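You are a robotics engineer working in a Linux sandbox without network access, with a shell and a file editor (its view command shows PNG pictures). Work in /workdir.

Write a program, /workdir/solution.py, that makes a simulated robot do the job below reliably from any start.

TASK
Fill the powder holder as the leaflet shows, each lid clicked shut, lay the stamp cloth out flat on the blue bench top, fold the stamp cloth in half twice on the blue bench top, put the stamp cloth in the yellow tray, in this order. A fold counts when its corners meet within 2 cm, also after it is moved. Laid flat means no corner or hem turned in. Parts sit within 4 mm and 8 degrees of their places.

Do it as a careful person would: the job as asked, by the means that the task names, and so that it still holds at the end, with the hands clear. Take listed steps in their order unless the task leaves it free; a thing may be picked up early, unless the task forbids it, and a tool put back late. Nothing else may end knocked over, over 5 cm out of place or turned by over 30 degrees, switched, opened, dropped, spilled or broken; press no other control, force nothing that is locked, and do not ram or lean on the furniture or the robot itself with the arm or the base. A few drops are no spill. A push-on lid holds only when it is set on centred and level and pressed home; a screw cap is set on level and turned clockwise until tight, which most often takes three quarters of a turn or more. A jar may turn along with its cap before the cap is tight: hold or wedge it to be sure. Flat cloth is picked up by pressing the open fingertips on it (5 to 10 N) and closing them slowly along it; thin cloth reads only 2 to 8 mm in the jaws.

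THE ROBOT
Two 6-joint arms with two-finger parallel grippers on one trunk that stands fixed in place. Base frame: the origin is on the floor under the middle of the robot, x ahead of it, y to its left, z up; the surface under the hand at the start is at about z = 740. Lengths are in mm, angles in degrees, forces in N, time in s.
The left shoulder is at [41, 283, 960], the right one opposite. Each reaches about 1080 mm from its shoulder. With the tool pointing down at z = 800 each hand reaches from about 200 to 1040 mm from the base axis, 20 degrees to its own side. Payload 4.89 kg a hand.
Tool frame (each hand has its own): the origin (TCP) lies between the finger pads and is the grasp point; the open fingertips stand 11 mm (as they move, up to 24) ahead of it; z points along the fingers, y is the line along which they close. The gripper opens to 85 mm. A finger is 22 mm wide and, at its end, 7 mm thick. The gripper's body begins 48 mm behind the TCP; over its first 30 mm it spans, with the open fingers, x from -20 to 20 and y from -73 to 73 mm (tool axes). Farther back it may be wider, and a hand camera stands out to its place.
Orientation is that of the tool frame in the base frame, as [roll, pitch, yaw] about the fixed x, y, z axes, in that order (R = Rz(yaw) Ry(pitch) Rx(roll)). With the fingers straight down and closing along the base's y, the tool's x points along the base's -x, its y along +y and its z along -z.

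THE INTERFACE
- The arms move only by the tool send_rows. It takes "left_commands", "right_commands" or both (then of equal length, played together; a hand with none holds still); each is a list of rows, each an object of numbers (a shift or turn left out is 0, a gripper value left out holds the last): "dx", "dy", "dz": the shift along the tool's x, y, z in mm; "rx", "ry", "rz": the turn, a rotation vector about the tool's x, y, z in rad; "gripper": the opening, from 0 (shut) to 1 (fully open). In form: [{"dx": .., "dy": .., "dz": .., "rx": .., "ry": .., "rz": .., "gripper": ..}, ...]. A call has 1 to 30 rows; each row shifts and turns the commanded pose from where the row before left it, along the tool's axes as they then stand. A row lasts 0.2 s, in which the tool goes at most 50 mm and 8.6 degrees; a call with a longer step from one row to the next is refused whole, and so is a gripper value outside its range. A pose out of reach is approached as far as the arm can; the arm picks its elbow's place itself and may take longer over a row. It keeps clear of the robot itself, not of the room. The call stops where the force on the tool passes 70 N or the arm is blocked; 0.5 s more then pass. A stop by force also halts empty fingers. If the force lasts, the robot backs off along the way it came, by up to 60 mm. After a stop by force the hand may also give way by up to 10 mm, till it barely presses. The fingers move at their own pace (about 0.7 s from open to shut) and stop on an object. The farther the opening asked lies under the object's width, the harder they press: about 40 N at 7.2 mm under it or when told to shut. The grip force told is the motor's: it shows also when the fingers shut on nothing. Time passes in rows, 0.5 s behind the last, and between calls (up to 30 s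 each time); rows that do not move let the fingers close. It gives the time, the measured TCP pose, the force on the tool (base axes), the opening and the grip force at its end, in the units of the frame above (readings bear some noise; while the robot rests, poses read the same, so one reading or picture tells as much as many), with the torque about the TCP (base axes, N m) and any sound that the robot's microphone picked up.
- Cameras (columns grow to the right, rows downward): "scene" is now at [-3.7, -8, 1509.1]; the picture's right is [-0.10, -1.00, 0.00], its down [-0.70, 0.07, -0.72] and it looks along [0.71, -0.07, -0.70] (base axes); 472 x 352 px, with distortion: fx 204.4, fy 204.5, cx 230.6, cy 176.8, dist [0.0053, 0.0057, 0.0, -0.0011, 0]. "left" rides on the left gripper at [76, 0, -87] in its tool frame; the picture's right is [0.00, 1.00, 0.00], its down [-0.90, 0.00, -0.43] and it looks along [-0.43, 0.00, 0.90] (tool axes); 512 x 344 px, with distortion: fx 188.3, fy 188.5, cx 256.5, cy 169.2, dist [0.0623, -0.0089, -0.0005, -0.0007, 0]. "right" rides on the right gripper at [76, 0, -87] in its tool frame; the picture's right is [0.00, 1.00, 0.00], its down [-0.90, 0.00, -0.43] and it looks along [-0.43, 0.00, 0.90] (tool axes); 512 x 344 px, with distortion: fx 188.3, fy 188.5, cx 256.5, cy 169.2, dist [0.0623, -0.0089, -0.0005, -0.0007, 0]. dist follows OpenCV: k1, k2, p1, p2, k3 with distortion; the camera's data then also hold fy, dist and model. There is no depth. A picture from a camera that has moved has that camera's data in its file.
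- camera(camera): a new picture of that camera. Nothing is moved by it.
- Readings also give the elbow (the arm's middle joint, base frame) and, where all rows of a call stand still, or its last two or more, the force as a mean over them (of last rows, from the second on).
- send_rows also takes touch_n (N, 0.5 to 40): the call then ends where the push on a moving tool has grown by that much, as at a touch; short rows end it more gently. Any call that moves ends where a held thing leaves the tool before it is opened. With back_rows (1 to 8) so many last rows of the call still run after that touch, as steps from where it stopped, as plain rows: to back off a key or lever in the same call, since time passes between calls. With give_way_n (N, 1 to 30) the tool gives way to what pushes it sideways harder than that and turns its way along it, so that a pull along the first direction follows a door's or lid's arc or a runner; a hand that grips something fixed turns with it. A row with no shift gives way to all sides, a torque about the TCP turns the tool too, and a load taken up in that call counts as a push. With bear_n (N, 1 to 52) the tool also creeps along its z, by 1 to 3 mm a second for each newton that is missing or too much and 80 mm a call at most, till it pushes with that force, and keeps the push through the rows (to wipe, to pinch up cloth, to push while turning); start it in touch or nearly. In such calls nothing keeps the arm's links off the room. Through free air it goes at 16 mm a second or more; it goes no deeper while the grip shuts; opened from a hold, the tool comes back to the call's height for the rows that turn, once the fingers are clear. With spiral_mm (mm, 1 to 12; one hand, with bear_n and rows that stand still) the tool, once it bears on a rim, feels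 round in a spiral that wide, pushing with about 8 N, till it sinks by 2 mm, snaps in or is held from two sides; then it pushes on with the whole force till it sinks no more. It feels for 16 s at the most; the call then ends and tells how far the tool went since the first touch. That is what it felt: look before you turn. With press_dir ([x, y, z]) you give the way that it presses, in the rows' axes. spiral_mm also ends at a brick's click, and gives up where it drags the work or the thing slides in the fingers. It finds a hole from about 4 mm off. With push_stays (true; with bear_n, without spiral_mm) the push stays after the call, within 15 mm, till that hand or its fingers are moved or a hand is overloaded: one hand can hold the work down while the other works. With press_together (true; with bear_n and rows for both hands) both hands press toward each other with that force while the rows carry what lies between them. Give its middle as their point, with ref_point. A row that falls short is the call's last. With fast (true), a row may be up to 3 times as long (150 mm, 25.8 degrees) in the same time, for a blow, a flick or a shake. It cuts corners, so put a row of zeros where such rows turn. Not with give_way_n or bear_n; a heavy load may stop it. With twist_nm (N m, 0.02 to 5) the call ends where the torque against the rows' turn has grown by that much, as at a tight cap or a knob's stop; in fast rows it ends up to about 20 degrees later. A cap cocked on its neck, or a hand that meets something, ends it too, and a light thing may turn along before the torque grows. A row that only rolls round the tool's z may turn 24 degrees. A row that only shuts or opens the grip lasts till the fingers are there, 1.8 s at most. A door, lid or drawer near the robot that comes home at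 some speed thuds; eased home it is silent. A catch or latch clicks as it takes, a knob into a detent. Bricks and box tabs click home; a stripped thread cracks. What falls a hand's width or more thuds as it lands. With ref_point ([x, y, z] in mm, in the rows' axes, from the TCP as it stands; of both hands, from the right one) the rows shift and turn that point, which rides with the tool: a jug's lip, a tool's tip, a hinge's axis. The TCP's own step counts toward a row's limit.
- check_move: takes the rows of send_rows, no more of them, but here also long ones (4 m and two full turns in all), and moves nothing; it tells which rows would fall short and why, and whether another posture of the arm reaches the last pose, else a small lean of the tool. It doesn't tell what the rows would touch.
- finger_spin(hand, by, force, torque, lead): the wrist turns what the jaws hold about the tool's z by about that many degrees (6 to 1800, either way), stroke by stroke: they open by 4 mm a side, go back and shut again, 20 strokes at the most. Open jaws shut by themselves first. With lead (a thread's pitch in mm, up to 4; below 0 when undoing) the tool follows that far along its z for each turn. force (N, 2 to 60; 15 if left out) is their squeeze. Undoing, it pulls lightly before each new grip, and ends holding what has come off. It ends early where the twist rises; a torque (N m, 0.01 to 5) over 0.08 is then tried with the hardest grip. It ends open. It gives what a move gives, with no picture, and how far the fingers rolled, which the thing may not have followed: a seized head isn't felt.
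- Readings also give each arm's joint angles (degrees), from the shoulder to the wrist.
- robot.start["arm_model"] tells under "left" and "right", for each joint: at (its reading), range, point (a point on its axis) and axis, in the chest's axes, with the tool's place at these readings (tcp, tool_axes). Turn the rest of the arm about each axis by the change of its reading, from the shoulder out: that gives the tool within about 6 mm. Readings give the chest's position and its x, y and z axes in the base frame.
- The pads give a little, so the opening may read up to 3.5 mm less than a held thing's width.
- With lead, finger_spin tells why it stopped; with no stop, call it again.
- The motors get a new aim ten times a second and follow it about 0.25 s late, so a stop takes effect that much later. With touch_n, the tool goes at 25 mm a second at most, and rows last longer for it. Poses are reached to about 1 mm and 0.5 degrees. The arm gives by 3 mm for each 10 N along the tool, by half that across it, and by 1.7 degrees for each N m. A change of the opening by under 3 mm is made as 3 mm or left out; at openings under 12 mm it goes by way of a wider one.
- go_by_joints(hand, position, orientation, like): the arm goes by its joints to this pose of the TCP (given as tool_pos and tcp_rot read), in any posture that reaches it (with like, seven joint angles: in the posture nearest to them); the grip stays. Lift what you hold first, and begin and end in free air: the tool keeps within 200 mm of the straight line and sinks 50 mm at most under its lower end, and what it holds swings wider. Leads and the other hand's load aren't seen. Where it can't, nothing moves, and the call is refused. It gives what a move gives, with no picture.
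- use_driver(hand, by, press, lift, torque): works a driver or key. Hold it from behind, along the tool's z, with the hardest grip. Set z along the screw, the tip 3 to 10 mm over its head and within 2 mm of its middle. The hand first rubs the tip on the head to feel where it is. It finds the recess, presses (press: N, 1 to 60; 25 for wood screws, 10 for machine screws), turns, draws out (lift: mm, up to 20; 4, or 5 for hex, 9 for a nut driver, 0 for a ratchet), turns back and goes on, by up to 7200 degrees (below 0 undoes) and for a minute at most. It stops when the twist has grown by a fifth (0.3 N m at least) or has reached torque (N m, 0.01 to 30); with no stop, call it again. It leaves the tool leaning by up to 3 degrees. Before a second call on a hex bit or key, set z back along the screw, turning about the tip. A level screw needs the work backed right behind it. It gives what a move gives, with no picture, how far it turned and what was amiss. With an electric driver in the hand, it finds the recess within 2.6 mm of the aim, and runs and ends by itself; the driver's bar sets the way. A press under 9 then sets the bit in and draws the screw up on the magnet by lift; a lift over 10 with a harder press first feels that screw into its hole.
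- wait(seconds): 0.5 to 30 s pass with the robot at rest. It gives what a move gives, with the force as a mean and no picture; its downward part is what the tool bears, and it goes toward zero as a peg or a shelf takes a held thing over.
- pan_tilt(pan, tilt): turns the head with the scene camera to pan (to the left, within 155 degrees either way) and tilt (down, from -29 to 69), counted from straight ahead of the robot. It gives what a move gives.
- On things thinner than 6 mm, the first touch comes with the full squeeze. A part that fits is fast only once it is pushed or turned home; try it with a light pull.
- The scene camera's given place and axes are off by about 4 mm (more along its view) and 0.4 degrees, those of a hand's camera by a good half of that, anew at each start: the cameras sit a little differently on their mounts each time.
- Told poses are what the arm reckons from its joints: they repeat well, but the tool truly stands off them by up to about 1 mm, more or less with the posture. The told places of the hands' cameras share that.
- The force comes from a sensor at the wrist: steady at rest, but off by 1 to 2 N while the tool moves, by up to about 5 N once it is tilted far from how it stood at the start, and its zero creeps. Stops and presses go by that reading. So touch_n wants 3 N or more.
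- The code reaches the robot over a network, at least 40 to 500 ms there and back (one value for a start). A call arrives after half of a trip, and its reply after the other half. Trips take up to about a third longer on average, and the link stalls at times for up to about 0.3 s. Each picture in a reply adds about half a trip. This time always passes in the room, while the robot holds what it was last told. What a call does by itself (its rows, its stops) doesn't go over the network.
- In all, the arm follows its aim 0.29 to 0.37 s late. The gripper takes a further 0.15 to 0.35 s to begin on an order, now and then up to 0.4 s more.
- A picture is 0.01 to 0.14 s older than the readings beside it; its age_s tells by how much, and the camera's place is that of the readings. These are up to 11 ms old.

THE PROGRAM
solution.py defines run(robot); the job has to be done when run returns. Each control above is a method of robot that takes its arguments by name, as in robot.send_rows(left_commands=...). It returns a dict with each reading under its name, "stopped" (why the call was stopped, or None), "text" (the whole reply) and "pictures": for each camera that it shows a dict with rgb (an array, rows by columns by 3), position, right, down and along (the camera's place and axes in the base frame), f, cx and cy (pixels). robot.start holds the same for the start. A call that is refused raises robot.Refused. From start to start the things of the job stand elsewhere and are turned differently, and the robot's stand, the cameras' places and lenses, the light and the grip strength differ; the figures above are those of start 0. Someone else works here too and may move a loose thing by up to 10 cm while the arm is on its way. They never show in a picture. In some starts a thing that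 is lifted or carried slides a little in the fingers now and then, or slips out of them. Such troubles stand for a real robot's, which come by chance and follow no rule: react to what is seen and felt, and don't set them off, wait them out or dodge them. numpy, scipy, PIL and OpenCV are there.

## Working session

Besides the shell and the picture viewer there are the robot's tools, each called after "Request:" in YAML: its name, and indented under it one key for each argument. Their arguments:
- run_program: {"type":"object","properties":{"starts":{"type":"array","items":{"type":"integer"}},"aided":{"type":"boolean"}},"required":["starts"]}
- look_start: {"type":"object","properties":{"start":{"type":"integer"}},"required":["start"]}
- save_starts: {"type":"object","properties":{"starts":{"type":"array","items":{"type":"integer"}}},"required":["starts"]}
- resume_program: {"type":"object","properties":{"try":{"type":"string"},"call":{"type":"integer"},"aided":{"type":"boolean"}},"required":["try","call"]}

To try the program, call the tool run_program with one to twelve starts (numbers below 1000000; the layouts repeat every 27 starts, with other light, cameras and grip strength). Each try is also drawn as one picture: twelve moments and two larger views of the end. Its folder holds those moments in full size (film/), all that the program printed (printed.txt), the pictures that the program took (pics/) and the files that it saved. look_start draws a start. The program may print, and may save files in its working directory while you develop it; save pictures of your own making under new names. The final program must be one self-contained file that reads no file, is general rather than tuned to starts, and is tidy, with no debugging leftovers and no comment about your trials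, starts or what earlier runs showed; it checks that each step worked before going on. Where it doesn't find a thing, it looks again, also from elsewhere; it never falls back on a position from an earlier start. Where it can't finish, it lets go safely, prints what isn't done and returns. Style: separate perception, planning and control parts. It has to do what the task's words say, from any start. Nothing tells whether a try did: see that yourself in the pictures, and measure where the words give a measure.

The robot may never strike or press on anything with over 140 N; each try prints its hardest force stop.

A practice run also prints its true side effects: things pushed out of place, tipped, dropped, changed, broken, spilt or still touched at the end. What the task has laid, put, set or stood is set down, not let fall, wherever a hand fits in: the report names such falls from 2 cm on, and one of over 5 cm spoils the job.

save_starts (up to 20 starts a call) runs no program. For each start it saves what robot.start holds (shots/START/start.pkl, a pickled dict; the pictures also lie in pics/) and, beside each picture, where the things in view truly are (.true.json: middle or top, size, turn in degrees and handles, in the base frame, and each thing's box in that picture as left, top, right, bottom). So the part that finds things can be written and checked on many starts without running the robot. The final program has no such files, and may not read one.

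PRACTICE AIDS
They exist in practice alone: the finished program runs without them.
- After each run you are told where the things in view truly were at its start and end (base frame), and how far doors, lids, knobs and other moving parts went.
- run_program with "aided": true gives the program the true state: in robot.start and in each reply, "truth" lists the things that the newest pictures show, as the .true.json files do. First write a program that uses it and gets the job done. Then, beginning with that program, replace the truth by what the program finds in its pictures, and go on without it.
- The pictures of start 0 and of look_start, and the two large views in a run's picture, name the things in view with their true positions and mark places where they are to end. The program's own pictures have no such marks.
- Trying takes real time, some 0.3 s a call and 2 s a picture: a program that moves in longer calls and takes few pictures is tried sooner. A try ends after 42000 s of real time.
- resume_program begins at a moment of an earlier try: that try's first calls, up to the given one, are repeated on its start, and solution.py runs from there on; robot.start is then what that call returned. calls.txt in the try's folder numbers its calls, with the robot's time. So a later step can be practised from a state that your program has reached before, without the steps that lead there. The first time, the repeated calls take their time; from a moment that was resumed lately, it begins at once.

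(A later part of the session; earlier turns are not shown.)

```bash
cd /workdir && ls && ls src dev tmp runs | head -120 && wc -l src/* dev/*.py
```

```text
dev
pics
runs
shots
solution.py
src
start0
tmp
dev:
base0.py
body0.py
bot1.py
build.sh
cam0.py
clothlib.py
devlib.py
devtail.py
e1.py
e2.py
e3.py
e4.py
e5.py
e6.py
e7.py
e8.py
e9.py
kin.py
mock0.py
mock1.py

runs:
003_start0
004_start0
005_start11
005_start15
006_start12
006_start14
006_start15
006_start18
007_start16
007_start25
008_start111
008_start114
008_start119
008_start123
008_start126
008_start133
008_start134
008_start144
008_start147
008_start155
008_start163
008_start170
009_start300
009_start313
009_start327
009_start340
009_start354
009_start367
009_start381
009_start394
010_start300
010_start313
010_start327
010_start340
010_start354
010_start367
010_start381
010_start394
011_start300
011_start311
011_start327
011_start338
011_start354
011_start365
011_start381
011_start392

src:
a_geometry.py
b_view.py
c2_cloth_sight.py
d1_space.py
d3_cloth_plan.py
e_body.py
g_cloth.py

tmp:
a.png
b.png
c1.py
c2.py
c3.py
c4.py
mont.py
pin.sh
topview.py
truth.py
  105 src/a_geometry.py
   69 src/b_view.py
   70 src/c2_cloth_sight.py
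   75 src/d1_space.py
   82 src/d3_cloth_plan.py
   91 src/e_body.py
  127 src/g_cloth.py
   37 dev/base0.py
   29 dev/body0.py
   40 dev/bot1.py
   18 dev/cam0.py
   41 dev/clothlib.py
   30 dev/devlib.py
    7 dev/devtail.py
   21 dev/e1.py
   41 dev/e2.py
   17 dev/e3.py
   37 dev/e4.py
   46 dev/e5.py
   32 dev/e6.py
   73 dev/e7.py
   59 dev/e8.py
   71 dev/e9.py
   22 dev/kin.py
   32 dev/mock0.py
   13 dev/mock1.py
 1285 total
```

```bash
cd /workdir && cat solution.py
```

```text
import itertools

import cv2
import numpy as np
from scipy import ndimage
from scipy.spatial.transform import Rotation

# ======================================================================================
# Geometry. A pose is [x, y, z, yaw, lean, cant]: at zero angles the fingers point down
# and close along y, with the camera on the robot's side; a negative lean swings the
# fingertips toward the camera's side.
# ======================================================================================

HANDS = ('left', 'right')
SIDE = {'left': 1.0, 'right': -1.0}
UP = np.array([0.0, 0.0, 1.0])
FINGERS_DOWN = np.diag([-1.0, 1.0, -1.0])
OPEN = 85.0


def unit(v):
    return np.asarray(v, float) / max(np.linalg.norm(v), 1e-9)


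def wrap(degrees):
    return (degrees + 180.0) % 360.0 - 180.0


def heading(degrees):
    a = np.radians(degrees)
    return np.stack([np.cos(a), np.sin(a)], -1)


def bearing(v):
    v = np.asarray(v)
    return np.degrees(np.arctan2(v[..., 1], v[..., 0]))


def left_of(v):
    return np.stack([-v[..., 1], v[..., 0]], -1)


def at_height(xy, z):
    xy = np.asarray(xy, float)[..., :2]
    return np.concatenate([xy, np.broadcast_to(np.asarray(z, float)[..., None], xy.shape[:-1] + (1,))], -1)


def axes_of(pose):
    """The tool's axes (as columns) for one pose or an array of poses."""
    angles = np.asarray(pose, float)[..., 3:] * [1, -1, 1]
    turned = Rotation.from_euler('ZYX', angles.reshape(-1, 3), degrees=True).as_matrix()
    return (turned @ FINGERS_DOWN).reshape(angles.shape[:-1] + (3, 3))


def pose_from(position, axes):
    angles = Rotation.from_matrix(axes @ FINGERS_DOWN).as_euler('ZYX', degrees=True)
    return np.concatenate([position, angles * [1, -1, 1]])


def pose_with(local, world, yaw, lean=0.0, cant=0.0):
    """The pose that brings the tool's point `local` to the point `world`."""
    angles = np.stack(np.broadcast_arrays(yaw, lean, cant), -1).astype(float)
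    axes = axes_of(np.concatenate([np.zeros_like(angles), angles], -1))
    position = world - (axes @ np.asarray(local, float)[..., None])[..., 0]
    return np.concatenate(np.broadcast_arrays(position, angles), -1)


def shifted(pose, dx=0.0, dy=0.0, dz=0.0):
    return np.asarray(pose, float) + [dx, dy, dz, 0, 0, 0]


def tip_ahead(opening):
    """How far the fingertips stand ahead of the TCP."""
    return float(np.interp(opening, [0, 15, 30, 45, 60, 72, 85], [23.9, 24.1, 23.2, 21.6, 18.6, 15.3, 10.7]))


def arm_posture(hand, pose):
    """Stretch of the arm (mm), roll of its last joint, bearing of its plane, and its two wrist points."""
    pose = np.asarray(pose, float)
    axes = axes_of(pose)
    shoulder = np.array([60.0, 420.0 * SIDE[hand], 960.0])
    outer = pose[..., :3] - 242.0 * axes[..., 2]
    span = outer - shoulder
    aside = np.arcsin(np.minimum(1.0, 134.0 / np.hypot(span[..., 0], span[..., 1])))
    plane = bearing(span) + SIDE[hand] * np.degrees(aside)
    link = np.cross(axes[..., 2], at_height(heading(plane + 90), 0.0))
    link /= np.linalg.norm(link, axis=-1, keepdims=True)
    inner = outer - 100.0 * link
    ahead = ((inner - shoulder)[..., :2] * heading(plane)).sum(-1)
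    roll = np.degrees(np.arctan2((np.cross(link, axes[..., 0]) * axes[..., 2]).sum(-1),
                                 -(link * axes[..., 0]).sum(-1)))
    return np.hypot(ahead, inner[..., 2] - shoulder[2]), roll, plane, inner, outer


def unwound(hand, pose):
    """The same pose, its yaw counted so that going between two such poses keeps the roll in range."""
    pose = np.array(pose, float)
    _, roll, plane, _, _ = arm_posture(hand, pose)
    pose[..., 3] = roll + plane + wrap(pose[..., 3] - roll - plane)
    return pose


def within_reach(hand, pose, spare=0.0):
    stretch, roll, _, _, _ = arm_posture(hand, pose)
    return (stretch < 808.0 - spare) & (np.abs(roll) < 170.0 - spare / 3)


# ======================================================================================
# Perception: pictures. A colour is (log red/green, log blue/green, log brightness), all
# counted from the bench's blue in the same picture, which takes out light and colour cast.
# ======================================================================================

BENCH_Z = 740.0
COLOURS = {
    'blue': (0.0, 0.0), 'white': (0.13, -0.12), 'gold': (0.29, -0.51), 'teal': (-0.53, -0.11),
    'red': (1.03, -0.14), 'purple': (0.29, 0.22), 'brown': (0.36, -0.31), 'wood': (0.46, -0.49),
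    'yellow': (0.35, -0.97)}
GRIPPER_OUTLINE = np.array([[0, 0.62], [0.4, 0.62], [0.46, 0.53], [0.32, 0.37], [0.32, 0.1],
                            [0.48, 0.1], [0.7, 0.33], [1.05, 0.48], [1.5, 0.78], [1.5, 1.1], [0, 1.1]])


def plan_grid(low, high, step):
    """Points of the bench's plane, as an array of rows (x) by columns (y)."""
    return np.stack(np.meshgrid(np.arange(low[0], high[0], step), np.arange(low[1], high[1], step),
                                indexing='ij'), -1)


class View:
    """A hand camera's picture with the camera's place."""

    def __init__(self, picture, cast=None):
        self.origin = np.array(picture['position'], float)
        u, _, vt = np.linalg.svd(np.array([picture[k] for k in ('right', 'down', 'along')], float))
        self.axes = u @ vt
        self.focal = np.array([picture['f'], picture.get('fy', picture['f'])])
        self.middle = np.array([picture['cx'], picture['cy']])
        self.lens = picture['dist']
        self.rgb = np.asarray(picture['rgb'], np.float32)
        self.clear = np.ones(self.rgb.shape[:2], np.float32)
        for mirror in (1, -1):
            cv2.fillPoly(self.clear, [np.int32(GRIPPER_OUTLINE * [mirror, 1] * self.focal + self.middle)], 0)
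        logs = np.log(cv2.GaussianBlur(self.rgb, (0, 0), 0.6) + 6)
        colour = np.dstack([logs[..., 0] - logs[..., 1], logs[..., 2] - logs[..., 1], logs.mean(-1)])
        self.cast = self._commonest(colour) if cast is None else cast
        bench = (np.linalg.norm(colour[..., :2] - self.cast, axis=-1) < 0.06) & (self.clear > 0)
        level = np.percentile(colour[..., 2][bench if bench.sum() > 500 else self.clear > 0], 60)
        self.colour = colour - np.float32([*self.cast, level])

    def _commonest(self, colour):
        """The hue that covers most of the surface under the camera."""
        points = at_height(self.origin[:2] + plan_grid((0, -300), (300, 300), 4), BENCH_Z)
        hues = self.sample(colour, points)[self.sample(self.clear, points) > 0.99][:, :2]
        counts, first, second = np.histogram2d(*hues.T, bins=100, range=[[-1, 1], [-1, 1]])
        i, j = np.unravel_index(ndimage.gaussian_filter(counts, 1).argmax(), counts.shape)
        return np.median(hues[np.linalg.norm(hues - [first[i] + 0.01, second[j] + 0.01], axis=1) < 0.06], 0)

    def project(self, points):
        local = (np.asarray(points, float) - self.origin) @ self.axes.T
        x, y = np.moveaxis(local[..., :2] / np.maximum(local[..., 2:], 1e-3), -1, 0)
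        k1, k2, p1, p2, k3 = self.lens
        r2 = np.minimum(x * x + y * y, 3.5)
        gain = 1 + r2 * (k1 + r2 * (k2 + r2 * k3))
        bent = np.stack([x * gain + 2 * p1 * x * y + p2 * (r2 + 2 * x * x),
                         y * gain + 2 * p2 * x * y + p1 * (r2 + 2 * y * y)], -1)
        return np.where(r2[..., None] < 3.5, bent * self.focal + self.middle, -1e4)

    def sample(self, image, points):
        """The values of an image of this view's size at a two-dimensional array of points."""
        return cv2.remap(image, self.project(points).astype(np.float32), None, cv2.INTER_LINEAR)

    def likeness(self, name, width=0.12):
        """How much each pixel looks like the colour, from 0 to 1."""
        miss = np.linalg.norm(self.colour[..., :2] - np.float32(COLOURS[name]), axis=-1)
        return 1 / (1 + (miss / width) ** 4)


# ======================================================================================
# Perception: the cloth.
# ======================================================================================

CLOTH_SIZE = np.array([298.0, 240.0])


class Cloth:
    """The cloth's outline on the bench, and the four-sided figure that fits it best.

    The figure's corners and the outline's tips go counter-clockwise, a long side first.
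    """

    def __init__(self, outline, whole):
        self.outline, self.whole = outline, whole
        moments = cv2.moments(outline)
        self.centre = np.array([moments['m10'], moments['m01']]) / moments['m00']
        self.spread = moments['m00'] / CLOTH_SIZE.prod()
        _, size, turn = cv2.minAreaRect(outline)
        self.size = np.sort(size)[::-1]
        self.turn = turn if size[0] > size[1] else turn + 90
        self.ends = [int(np.argmax(outline @ heading(self.turn + a))) for a in (225, 315, 45, 135)]
        self.tips = outline[self.ends].astype(float)
        lines = [self._side(self.ends[k], self.ends[(k + 1) % 4]) for k in range(4)]
        crossings = np.array([np.cross(lines[k - 1], lines[k]) for k in range(4)])
        self.corners = crossings[:, :2] / np.where(np.abs(crossings[:, 2:]) > 1e-6, crossings[:, 2:], 1e-6)
        self.sides = np.linalg.norm(np.roll(self.corners, -1, 0) - self.corners, axis=1)
        self.gaps = np.linalg.norm(self.corners - self.tips, axis=1)

    @classmethod
    def seen_in(cls, view, near):
        """The largest patch of the cloth's colour round that place, or None."""
        low = np.asarray(near[:2]) - 330
        points = at_height(plan_grid(low, low + 660, 1.0), BENCH_Z + 2)
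        clear = view.sample(view.clear, points)
        patch = cv2.GaussianBlur(view.sample(view.likeness('purple', 0.18), points) * clear, (0, 0), 1) > 0.5
        patch = cv2.morphologyEx(np.uint8(patch), cv2.MORPH_OPEN, np.ones((3, 3)))
        contours, _ = cv2.findContours(patch, cv2.RETR_EXTERNAL, cv2.CHAIN_APPROX_NONE)
        contour = max(contours, key=cv2.contourArea, default=None)
        if contour is None or cv2.contourArea(contour) < 4000:
            return None
        cells = contour[:, 0, ::-1]
        whole = cv2.erode(clear, np.ones((9, 9)), borderValue=0)[tuple(cells.T)].min() > 0.5
        outline = np.float32(ndimage.gaussian_filter1d(cells + low, 1.5, axis=0, mode='wrap'))
        return cls(outline if cv2.contourArea(outline, True) > 0 else outline[::-1].copy(), whole)

    def _side(self, first, last):
        """The line, as [a, b, c] of ax + by + c = 0, along the outline between two of its points."""
        count = max((last - first) % len(self.outline), 8)
        points = self.outline[(first + np.arange(count // 12, count - count // 12)) % len(self.outline)]
        vx, vy, x, y = cv2.fitLine(points, cv2.DIST_HUBER, 1.0, 0.01, 0.01).ravel()
        return np.array([-vy, vx, vy * x - vx * y], float)

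    def wedge(self, index, reach):
        """The outline's angle at one of its points, and the way into the cloth from there."""
        ring = np.roll(self.outline, -index, 0) - self.outline[index]
        beyond = np.linalg.norm(ring, axis=1) > reach
        ahead, behind = bearing(ring[beyond.argmax()]), bearing(ring[::-1][beyond[::-1].argmax()])
        angle = (behind - ahead) % 360
        return angle, heading(ahead + angle / 2)

    def points(self):
        """Where the outline is pointed like a corner: (index, how unlike a corner) for each such place."""
        indices = np.arange(0, len(self.outline), 2)
        angles = np.array([[self.wedge(i, reach)[0] for reach in (14, 30)] for i in indices])
        mean = angles.mean(1)
        best = (mean == ndimage.minimum_filter1d(mean, 25, mode='wrap')) & (mean < 145)
        return list(zip(indices[best], np.maximum(angles[best] - [100, 95], 0).mean(1)))


# ======================================================================================
# Planning: free space and routes.
# ======================================================================================

PARKED = {hand: np.array([620.0, 470.0 * SIDE[hand], 930.0]) for hand in HANDS}
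TRAVEL_Z = 860.0


class Block:
    """Something that stands on the bench: an upright box with rounded corners."""

    def __init__(self, centre, top, half=(0.0, 0.0), turn=0.0, radius=0.0):
        self.centre, self.top, self.half, self.turn, self.radius = np.array(centre[:2], float), top, half, turn, radius

    def gap(self, points):
        """Distance from the outline, seen from above."""
        offset, along = np.asarray(points)[..., :2] - self.centre, heading(self.turn)
        beyond = np.abs(np.stack([offset @ along, offset @ left_of(along)], -1)) - self.half
        return np.linalg.norm(np.maximum(beyond, 0), axis=-1) + np.minimum(beyond.max(-1), 0) - self.radius

    def distance(self, points):
        return np.hypot(np.maximum(self.gap(points), 0), np.maximum(points[..., 2] - self.top, 0))


def hand_balls(hand, poses, opening):
    """Balls that cover the fingers, palm, camera and wrist at these poses: their centres and radii."""
    tip, half = tip_ahead(opening), opening / 2
    right_half = [(x, half + 3.5, tip - 4, 4.5) for x in (-7, 0, 7)] + [(x, half + 5, tip - 16, 6) for x in (-6, 6)]
    right_half += [(0, half + 9, tip - 32, 12), (0, half + 14, tip - 50, 16), (0, 40 + half / 3, -60, 21),
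                   (0, 22, -68, 22), (76, 32, -94, 21)]
    balls = np.array(right_half + [(x, -y, z, r) for x, y, z, r in right_half] + [
        (76, 0, -94, 21), (46, 0, -112, 22), (0, 0, -112, 42), (0, 0, -158, 43), (0, 0, -200, 50), (0, 0, -242, 58)])
    poses = np.asarray(poses, float)
    centres = poses[..., None, :3] + balls[:, :3] @ np.swapaxes(axes_of(poses), -1, -2)
    return np.concatenate([centres, arm_posture(hand, poses)[3][..., None, :]], -2), np.append(balls[:, 3], 60)


def clearance(hand, poses, opening, blocks):
    """How near the hand comes to the blocks, or its body to the bench, at each pose."""
    centres, radii = hand_balls(hand, poses, opening)
    distance = np.where(radii > 10, centres[..., 2] - BENCH_Z, np.inf)
    for block in blocks:
        distance = np.minimum(distance, block.distance(centres))
    return (distance - radii).min(-1)


def hands_apart(left, right, opening=OPEN):
    """How near the two hands come to each other at each pair of poses."""
    (a, a_radii), (b, b_radii) = hand_balls('left', left, opening), hand_balls('right', right, opening)
    distance = np.linalg.norm(a[..., :, None, :] - b[..., None, :, :], axis=-1)
    return (distance - a_radii[:, None] - b_radii).min((-1, -2))


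def traced(poses, count=10):
    """Evenly spaced poses along each leg of a path."""
    return np.concatenate([np.linspace(a, b, count) for a, b in zip(poses, poses[1:])])


def route(hand, start, goal, opening, blocks, height=TRAVEL_Z, margin=8.0):
    """Five poses that lead from start to goal, over all that stands on the bench; None if none are found."""
    goal = unwound(hand, goal)
    up, over = (np.array([*pose[:2], max(pose[2], height), *pose[3:]]) for pose in (start, goal))
    middle = (up + over) / 2
    inward = np.append(unit(PARKED[hand][:2] * [0.1, 0.9] - middle[:2]), np.zeros(4))
< truncated lines 311-446 >
...alues()]
        lengths = [np.maximum(np.linalg.norm(leg[:, :3], axis=1) / step, np.linalg.norm(leg[:, 3:], axis=1) / swing)
                   for leg in legs]
        counts = np.ceil(np.max(lengths, 0)).astype(int).clip(1)
        rows = {}
        for hand, track in tracks.items():
            poses = np.vstack([track[0]] + [np.linspace(a, b, n + 1)[1:] for a, b, n in zip(track, track[1:], counts)])
            axes = axes_of(poses)
            shifts = np.einsum('nji,nj->ni', axes[:-1], np.diff(poses[:, :3], axis=0))
            turns = Rotation.from_matrix(axes[:-1].transpose(0, 2, 1) @ axes[1:]).as_rotvec()
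            rows[hand] = [dict(zip(('dx', 'dy', 'dz', 'rx', 'ry', 'rz'), row))
                          for row in np.hstack([shifts, turns]).tolist()]
            if grip is not None:
                rows[hand][0]['gripper'] = grip / OPEN
        if swing > 8.5 or step > 49:
            options['fast'] = True
        return self.send(rows, **options)

    def grip(self, hands, *openings, before=0, **options):
        """Sets the fingers to the openings in turn, after `before` rows at rest."""
        rows = [{'dz': 0.0}] * before + [{'gripper': opening / OPEN} for opening in openings] + [{'dz': 0.0}]
        return self.send({hand: rows for hand in hands}, **options)

    def travel(self, goals, blocks, grip=None, height=TRAVEL_Z):
        """Takes empty hands to their goals, together where there is room for that, else in turn."""
        routes = {hand: route(hand, self.pose(hand), goal, max(self.width(hand), grip or 0), blocks, height)
                  for hand, goal in goals.items()}
        if any(poses is None for poses in routes.values()):
            raise Trouble('there is no free way for the hand')
        for stages in ([HANDS], [HANDS[:1], HANDS[1:]], [HANDS[1:], HANDS[:1]]):
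            now = {hand: self.pose(hand) for hand in HANDS}
            least = min(15, hands_apart(*now.values()) - 1)
            for stage in stages:
                ways = {h: traced(routes[h]) if h in stage and h in routes else now[h][None] for h in HANDS}
                if hands_apart(*ways.values(), opening=60).min() < least:
                    break
                now = {hand: ways[hand][-1] for hand in HANDS}
            else:
                for paths in ({h: routes[h][1:] for h in stage if h in routes} for stage in stages):
                    if paths and not self.go(paths, grip, step=60, swing=18):
                        raise Trouble('the hand was stopped on its way')
                return
        raise Trouble("the hands are in each other's way")

    def parked(self, hand):
        """A pose out of the other hand's way."""
        return np.array([*PARKED[hand], np.clip(self.pose(hand)[3], -150, 150), 0, 0])


# ======================================================================================
# Control: the cloth.
# ======================================================================================

def other(hand):
    return HANDS[hand == 'left']


class ClothWork:
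    """Lays the cloth flat, folds it twice and puts it in the tray."""

    def __init__(self, body, world):
        self.body, self.world = body, world
        self.near = world.cloth.centre
        self.line = world.cloth_line()

    def look(self, hand=None):
        body = self.body
        hand = hand or ('left' if self.near[1] > -20 else 'right')
        pose = [self.near[0] + 15, self.near[1], 1040, 0, 0, 0]
        body.travel({hand: pose, other(hand): body.parked(other(hand))}, self.world.blocks(), OPEN)
        cloth = Cloth.seen_in(body.look(hand), self.near)
        self.near = cloth.centre
        return cloth

    def holds(self, hands, least=1.2):
        return all(self.body.width(hand) > least for hand in hands)

    def touch_down(self, poses, opening):
        body = self.body
        body.travel({hand: shifted(pose, dz=75) for hand, pose in poses.items()}, self.world.blocks(), opening, 835)
        body.go({hand: [shifted(pose, dz=z) for z in (45, 20, 9, 4)] for hand, pose in poses.items()}, step=32)

    def pinch(self, poses, opening):
        """Presses the fingertips on the cloth and closes them slowly; tells whether each hand has it."""
        self.touch_down(poses, opening)
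        closing = [{'dx': 0.1 * (-1) ** k, 'gripper': width / OPEN}
                   for k, width in enumerate(np.arange(opening - 5, 13, -5))]
        rows = [{'dz': 0.0}] * 4 + closing + [{'gripper': 0.0}, {'dz': 0.0}]
        self.body.send(dict.fromkeys(poses, rows), bear_n=7)
        return self.holds(poses)

    def let_go(self, hands, opening=26):
        body = self.body
        body.grip(hands, opening, before=3, bear_n=3)
        self.rise(hands)

    def rise(self, hands):
        body = self.body
        body.go({hand: [shifted(body.pose(hand), dz=z) for z in (12, 35, 80)] for hand in hands})

    def lay(self, poses, opening, centre):
        """Lifts the cloth by two points, draws it taut between them and lays it down trailing."""
        body, front = self.body, self.world.front
        if not self.pinch(poses, opening):
            self.let_go(HANDS, opening)
            return False
        across = (poses['left'] - poses['right'])[:2]
        turn = wrap(90 - bearing(across))
        trails_near = (centre - poses['left'][:2]) @ left_of(across) > 0
        span = min(np.linalg.norm(across), 210)

        def path(*steps):
            paths = {}
            for hand in HANDS:
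                paths[hand] = []
                for x, z, tilt in steps:
                    axes = axes_of([0, 0, 0, 0, tilt, 0]) @ FINGERS_DOWN @ axes_of([0, 0, 0, poses[hand][3] + turn, 0, 0])
                    tip = [front + x, self.line + SIDE[hand] * span / 2, BENCH_Z + z]
                    paths[hand].append(pose_from(tip - 23 * axes[:, 2], axes))
            return paths

        body.go({hand: [shifted(body.pose(hand), dz=z) for z in (15, 35, 60)] for hand in HANDS})
        if self.holds(HANDS) and body.go(path((130, 290, 0)), step=35):
            span = 280
            body.go(path((130, 290, 0)), step=4, touch_n=4)
            span = body.pose('left')[1] - body.pose('right')[1] - SLACK
            if trails_near:
                done = (self.holds(HANDS, 0.5) and body.go(path((-45, 260, 0), (-45, 50, 0)), step=35)
                        and body.go(path((20, 35, 0), (212, 25, 0), (230, 8, 0)), step=24))
            else:
                done = self.holds(HANDS, 0.5) and body.go(
                    path((285, 275, 22), (295, 225, 22), (200, 150, 10), (100, 50, 0), (50, 25, 0), (42, 8, 0)), step=22)
            if done:
                self.after_lay(trails_near, opening, span)
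                self.near = np.array([front + 135, self.line])
                return True
        span = min(span, 180)
        body.go(path((130, 300, 0), (130, 30, 0), (130, 15, 0)), step=25)
        self.let_go(HANDS)
        self.near = np.array([front + 135, self.line])
        return False

    def smooth(self, cloth, hem):
        """Presses on both corners of a hem and draws them out to where they lie on a flat cloth."""
        body = self.body
        ends = [hem, hem + 1] if cloth.tips[hem, 1] > cloth.tips[hem + 1, 1] else [hem + 1, hem]
        base = cloth.tips[[3 - k for k in ends]]
        along = unit(base[0] - base[1])
        away = left_of(along) * np.sign((cloth.centre - base[0]) @ left_of(along))
        middle = base.mean(0) + away * (CLOTH_SIZE[1] + 8)
        middle[0] = max(middle[0], self.world.front + 6)
        pulls = middle + np.outer([1, -1], along) * (CLOTH_SIZE[0] / 2 + 5) - cloth.tips[ends]
        inward = np.array([cloth.wedge(cloth.ends[k], 25)[1] for k in ends])
        plan = pinch_pair(cloth.tips[ends] + inward * 17, bearing(inward), 0, self.world.blocks(),
                          [(*pull, 0) for pull in pulls], swerves=(0, 30, -30, 60, -60, 90))
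        if plan is None:
            return False
        self.touch_down(plan[1], 0)
        body.grip(HANDS, before=3, bear_n=PRESS)
        body.go({hand: shifted(body.pose(hand), *pull) for hand, pull in zip(HANDS, pulls)}, step=5, bear_n=PRESS)
        self.rise(HANDS)
        return True

    def fold(self, corners, opening, goal):
        body = self.body
        poses, moves = plan_fold(corners, opening, 14, goal, self.world.blocks())
        self.pinch(poses, opening)
        held = {hand: body.pose(hand) for hand in HANDS}
        body.go({hand: [shifted(held[hand], *move) for move in moves[:2]] for hand in HANDS}, step=20)
        self.mid_fold()
        body.go({hand: [shifted(held[hand], *move) for move in moves[2:]] for hand in HANDS}, step=15)
        self.let_go(HANDS)
        self.near = corners.mean(0) + moves[-2][:2] - unit(np.subtract(moves[-1], moves[1])[:2]) * 40
        return unit(np.subtract(moves[-1], moves[1])[:2])


import time, os, pickle, re
T0 = time.time()
START = int((re.findall(r'start(\d+)', os.getcwd()) or [0])[-1])
def log(*a):
    with open('log.txt', 'a') as f: print(*[np.round(x, 1).tolist() if isinstance(x, (np.ndarray, float)) else x for x in a], file=f)
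_send = Body.send
def send(self, rows, **o):
    ok = _send(self, rows, **o)
    if not ok: log('   !', round(self.state['clock'], 1), [l[:150] for l in self.state['text'].split('\n') if 'reach' in l or 'stop' in l])
    return ok
Body.send = send
def truth(b): return {t['name']: t for t in b.state.get('truth', [])}
def rep(b, tag, hands=HANDS):
    log(f"{tag} t={b.state['clock']:.1f}/{time.time()-T0:.0f}", *[f"| {h[0]} {np.round(b.pose(h)).astype(int).tolist()} F={np.round(b.force(h),1).tolist()} w={b.width(h)}" for h in hands])
def cl(b, tag):
    t = truth(b).get('stamp cloth')
    if not t: log('  ', tag, 'no truth'); return None
    c = np.array(t['own_corners'])
    log('  ', tag, (c-[0,0,740]).astype(int).tolist(), 'open', t['lies_open'], 'top', t['top_z'], 'sides', np.round(np.linalg.norm(c-np.roll(c,-1,0),axis=1)).astype(int).tolist())
    return c
def snap(b, view, name, c, r=190):
    g = plan_grid((c[0]-r, c[1]-r), (c[0]+r, c[1]+r), 1.0)[::-1, ::-1]
    im = np.clip(view.sample(view.rgb, at_height(g, 742))*1.3, 0, 255).astype(np.uint8)
    t = truth(b).get('stamp cloth')
    for k, p in enumerate(t['own_corners'] if t else []):
        q = (int(c[1]+r-1-p[1]), int(c[0]+r-1-p[0])); cv2.circle(im, q, 2, (255,255,0), -1)
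    cv2.putText(im, f'{START} {name}', (5,15), 0, .5, (255,255,255), 1)
    cv2.imwrite(f'top_{name}.png', im[..., ::-1])

VAR = (START - 297) // 27
SLACK = (6, 16)[VAR // 4 % 2]; PRESS = (3, 6)[VAR // 2 % 2]
class W:
    def __init__(s, T):
        s.T = T; s.front = T['blue bench top']['top'][0] - 269
        s.cloth = type('c', (), dict(centre=np.array(T['stamp cloth']['centre'][:2])))
    def cloth_line(s): return -100
    def blocks(s):
        H, Y = s.T['powder holder'], s.T['yellow tray']
        return [Block(H['centre'], 758, (161, 37), H['yaw']), Block(Y['centre'], 762, (100, 105), Y['yaw'])]
N = [0]
_look = ClothWork.look; _blook = Body.look; _pinch = ClothWork.pinch
def blook(self, hand):
    p = self.robot.camera(camera=hand); self.state = dict(self.state, truth=p.get('truth', []))
    self.view = View(p['pictures'][hand], self.cast[hand]); self.cast[hand] = self.view.cast; self.pic = p['pictures'][hand]
    return self.view
Body.look = blook
def look(self, hand=None):
    c = _look(self, hand); b = self.body; name = f'{N[0]:02d}'; N[0] += 1
    snap(b, b.view, name, c.centre); pickle.dump(dict(pic=b.pic, cast=b.view.cast, truth=truth(b)), open(f'top_{name}.pkl', 'wb'))
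    cl(b, name); log('      seen %.3f' % c.spread, np.linalg.norm(np.roll(c.tips, -1, 0) - c.tips, axis=1).round(), 'call', b.state['clock'])
    return c
ClothWork.look = look
def pinch(self, poses, opening):
    r = _pinch(self, poses, opening); rep(self.body, 'pinched', poses); return r
ClothWork.pinch = pinch
def after_lay(self, far, opening, span):
    b = self.body; rep(b, f'laid span {span:.0f}')
    if VAR % 2:
        b.grip(HANDS, opening, before=3, bear_n=PRESS)
        b.go({h: shifted(b.pose(h), 14 if far else -12, SIDE[h] * 20) for h in HANDS}, step=5, bear_n=PRESS); self.rise(HANDS)
    else: self.let_go(HANDS, opening)
ClothWork.after_lay = after_lay
def mid_fold(self): rep(self.body, 'fold. up'); cl(self.body, 'up')
ClothWork.mid_fold = mid_fold
def run(robot):
    b = Body(robot); T = truth(b)
    T.setdefault('yellow tray', dict(centre=[786, -443, 751], yaw=-94)); w = W(T); job = ClothWork(b, w); last = None; smoothed = 0; fails = 0
    for turn in range(7):
        c = job.look(); L = np.linalg.norm(np.roll(c.tips, -1, 0) - c.tips, axis=1); short = np.tile(CLOTH_SIZE, 2) - L
        if short.max() < 7 and c.spread > .975: log('FLAT'); break
        if turn == 6: break
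        if c.spread > .72:
            good = 0 if short[0] < short[2] else 2; bad = 2 - good
            sharp = max(c.wedge(c.ends[k], 20)[0] for k in (bad, bad + 1)) < 115
            if short[good] < 15 and sharp and short.max() < 65 and not smoothed and turn > 1:
                log('smooth', bad); smoothed = 1
                if job.smooth(c, bad): continue
            pairs = [(c.ends[k], c.ends[k + 1], short[k]) for k in (0, 2)]; op = 36; d = 23
        else: pairs = likely_hems(c); op = 44; d = 24
        smoothed = 0
        P = plan_lift(c, pairs, d + 4 * fails, op + 6 * fails, w.blocks())
        fails = 0 if job.lay(P, op + 6 * fails, c.centre) else fails + 1
    job.fold(c.corners, 44, np.array([w.front + 135, -90]))
    c = job.look()
    way = job.fold(c.corners, (54, 64)[VAR % 2], np.array([w.front + 130, -90]))
    c = job.look('right')
    k = np.argmax([(c.corners[i] + c.corners[(i + 1) % 4]) @ way for i in range(4)]); a, e = c.corners[k], c.corners[(k + 1) % 4]
    out = -left_of(unit(e - a)); m = (a + e) / 2; kind = VAR % 3
    p, close, op = [(m - out * 12, bearing(out) + 90, 56), (c.centre, bearing(out), 80), (m - out * 14, bearing(out), 56)][kind]
    P = {'right': pinch_options('right', p, close, op, [])[0][0]}
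    job.pinch(P, op); h = b.pose('right'); Y = T['yellow tray']; tc = np.array(Y['centre'][:2])
    turn = (Y['yaw'] - bearing(out) + 45) % 90 - 45; o2 = heading(bearing(out) + turn); yaw = h[3] + turn
    end = tc + o2 * ((p - c.centre) @ out)
    b.go({'right': [shifted(h, dz=40), shifted(h, dz=150)]}, step=20); rep(b, 'carry', ['right']); cl(b, 'carry'); robot.camera(camera='scene')
    run_in = 0 if kind == 1 else 1
    b.go({'right': [[*(end - o2 * 115 * run_in), h[2] + 150, yaw, 0, 0]]}, step=25)
    b.go({'right': [[*(end - o2 * s * run_in), h[2] + z, yaw, 0, 0] for s, z in ((112, 110), (65, 70), (15, 30), (0, 14))]}, step=15); cl(b, 'in')
    job.let_go(['right'], op if kind < 2 else 36); job.near = tc
    job.look('right')

_run = run
def run(robot):
    try: _run(robot)
    except Exception:
        import traceback; log(traceback.format_exc())
    log('END real', time.time() - T0)
```

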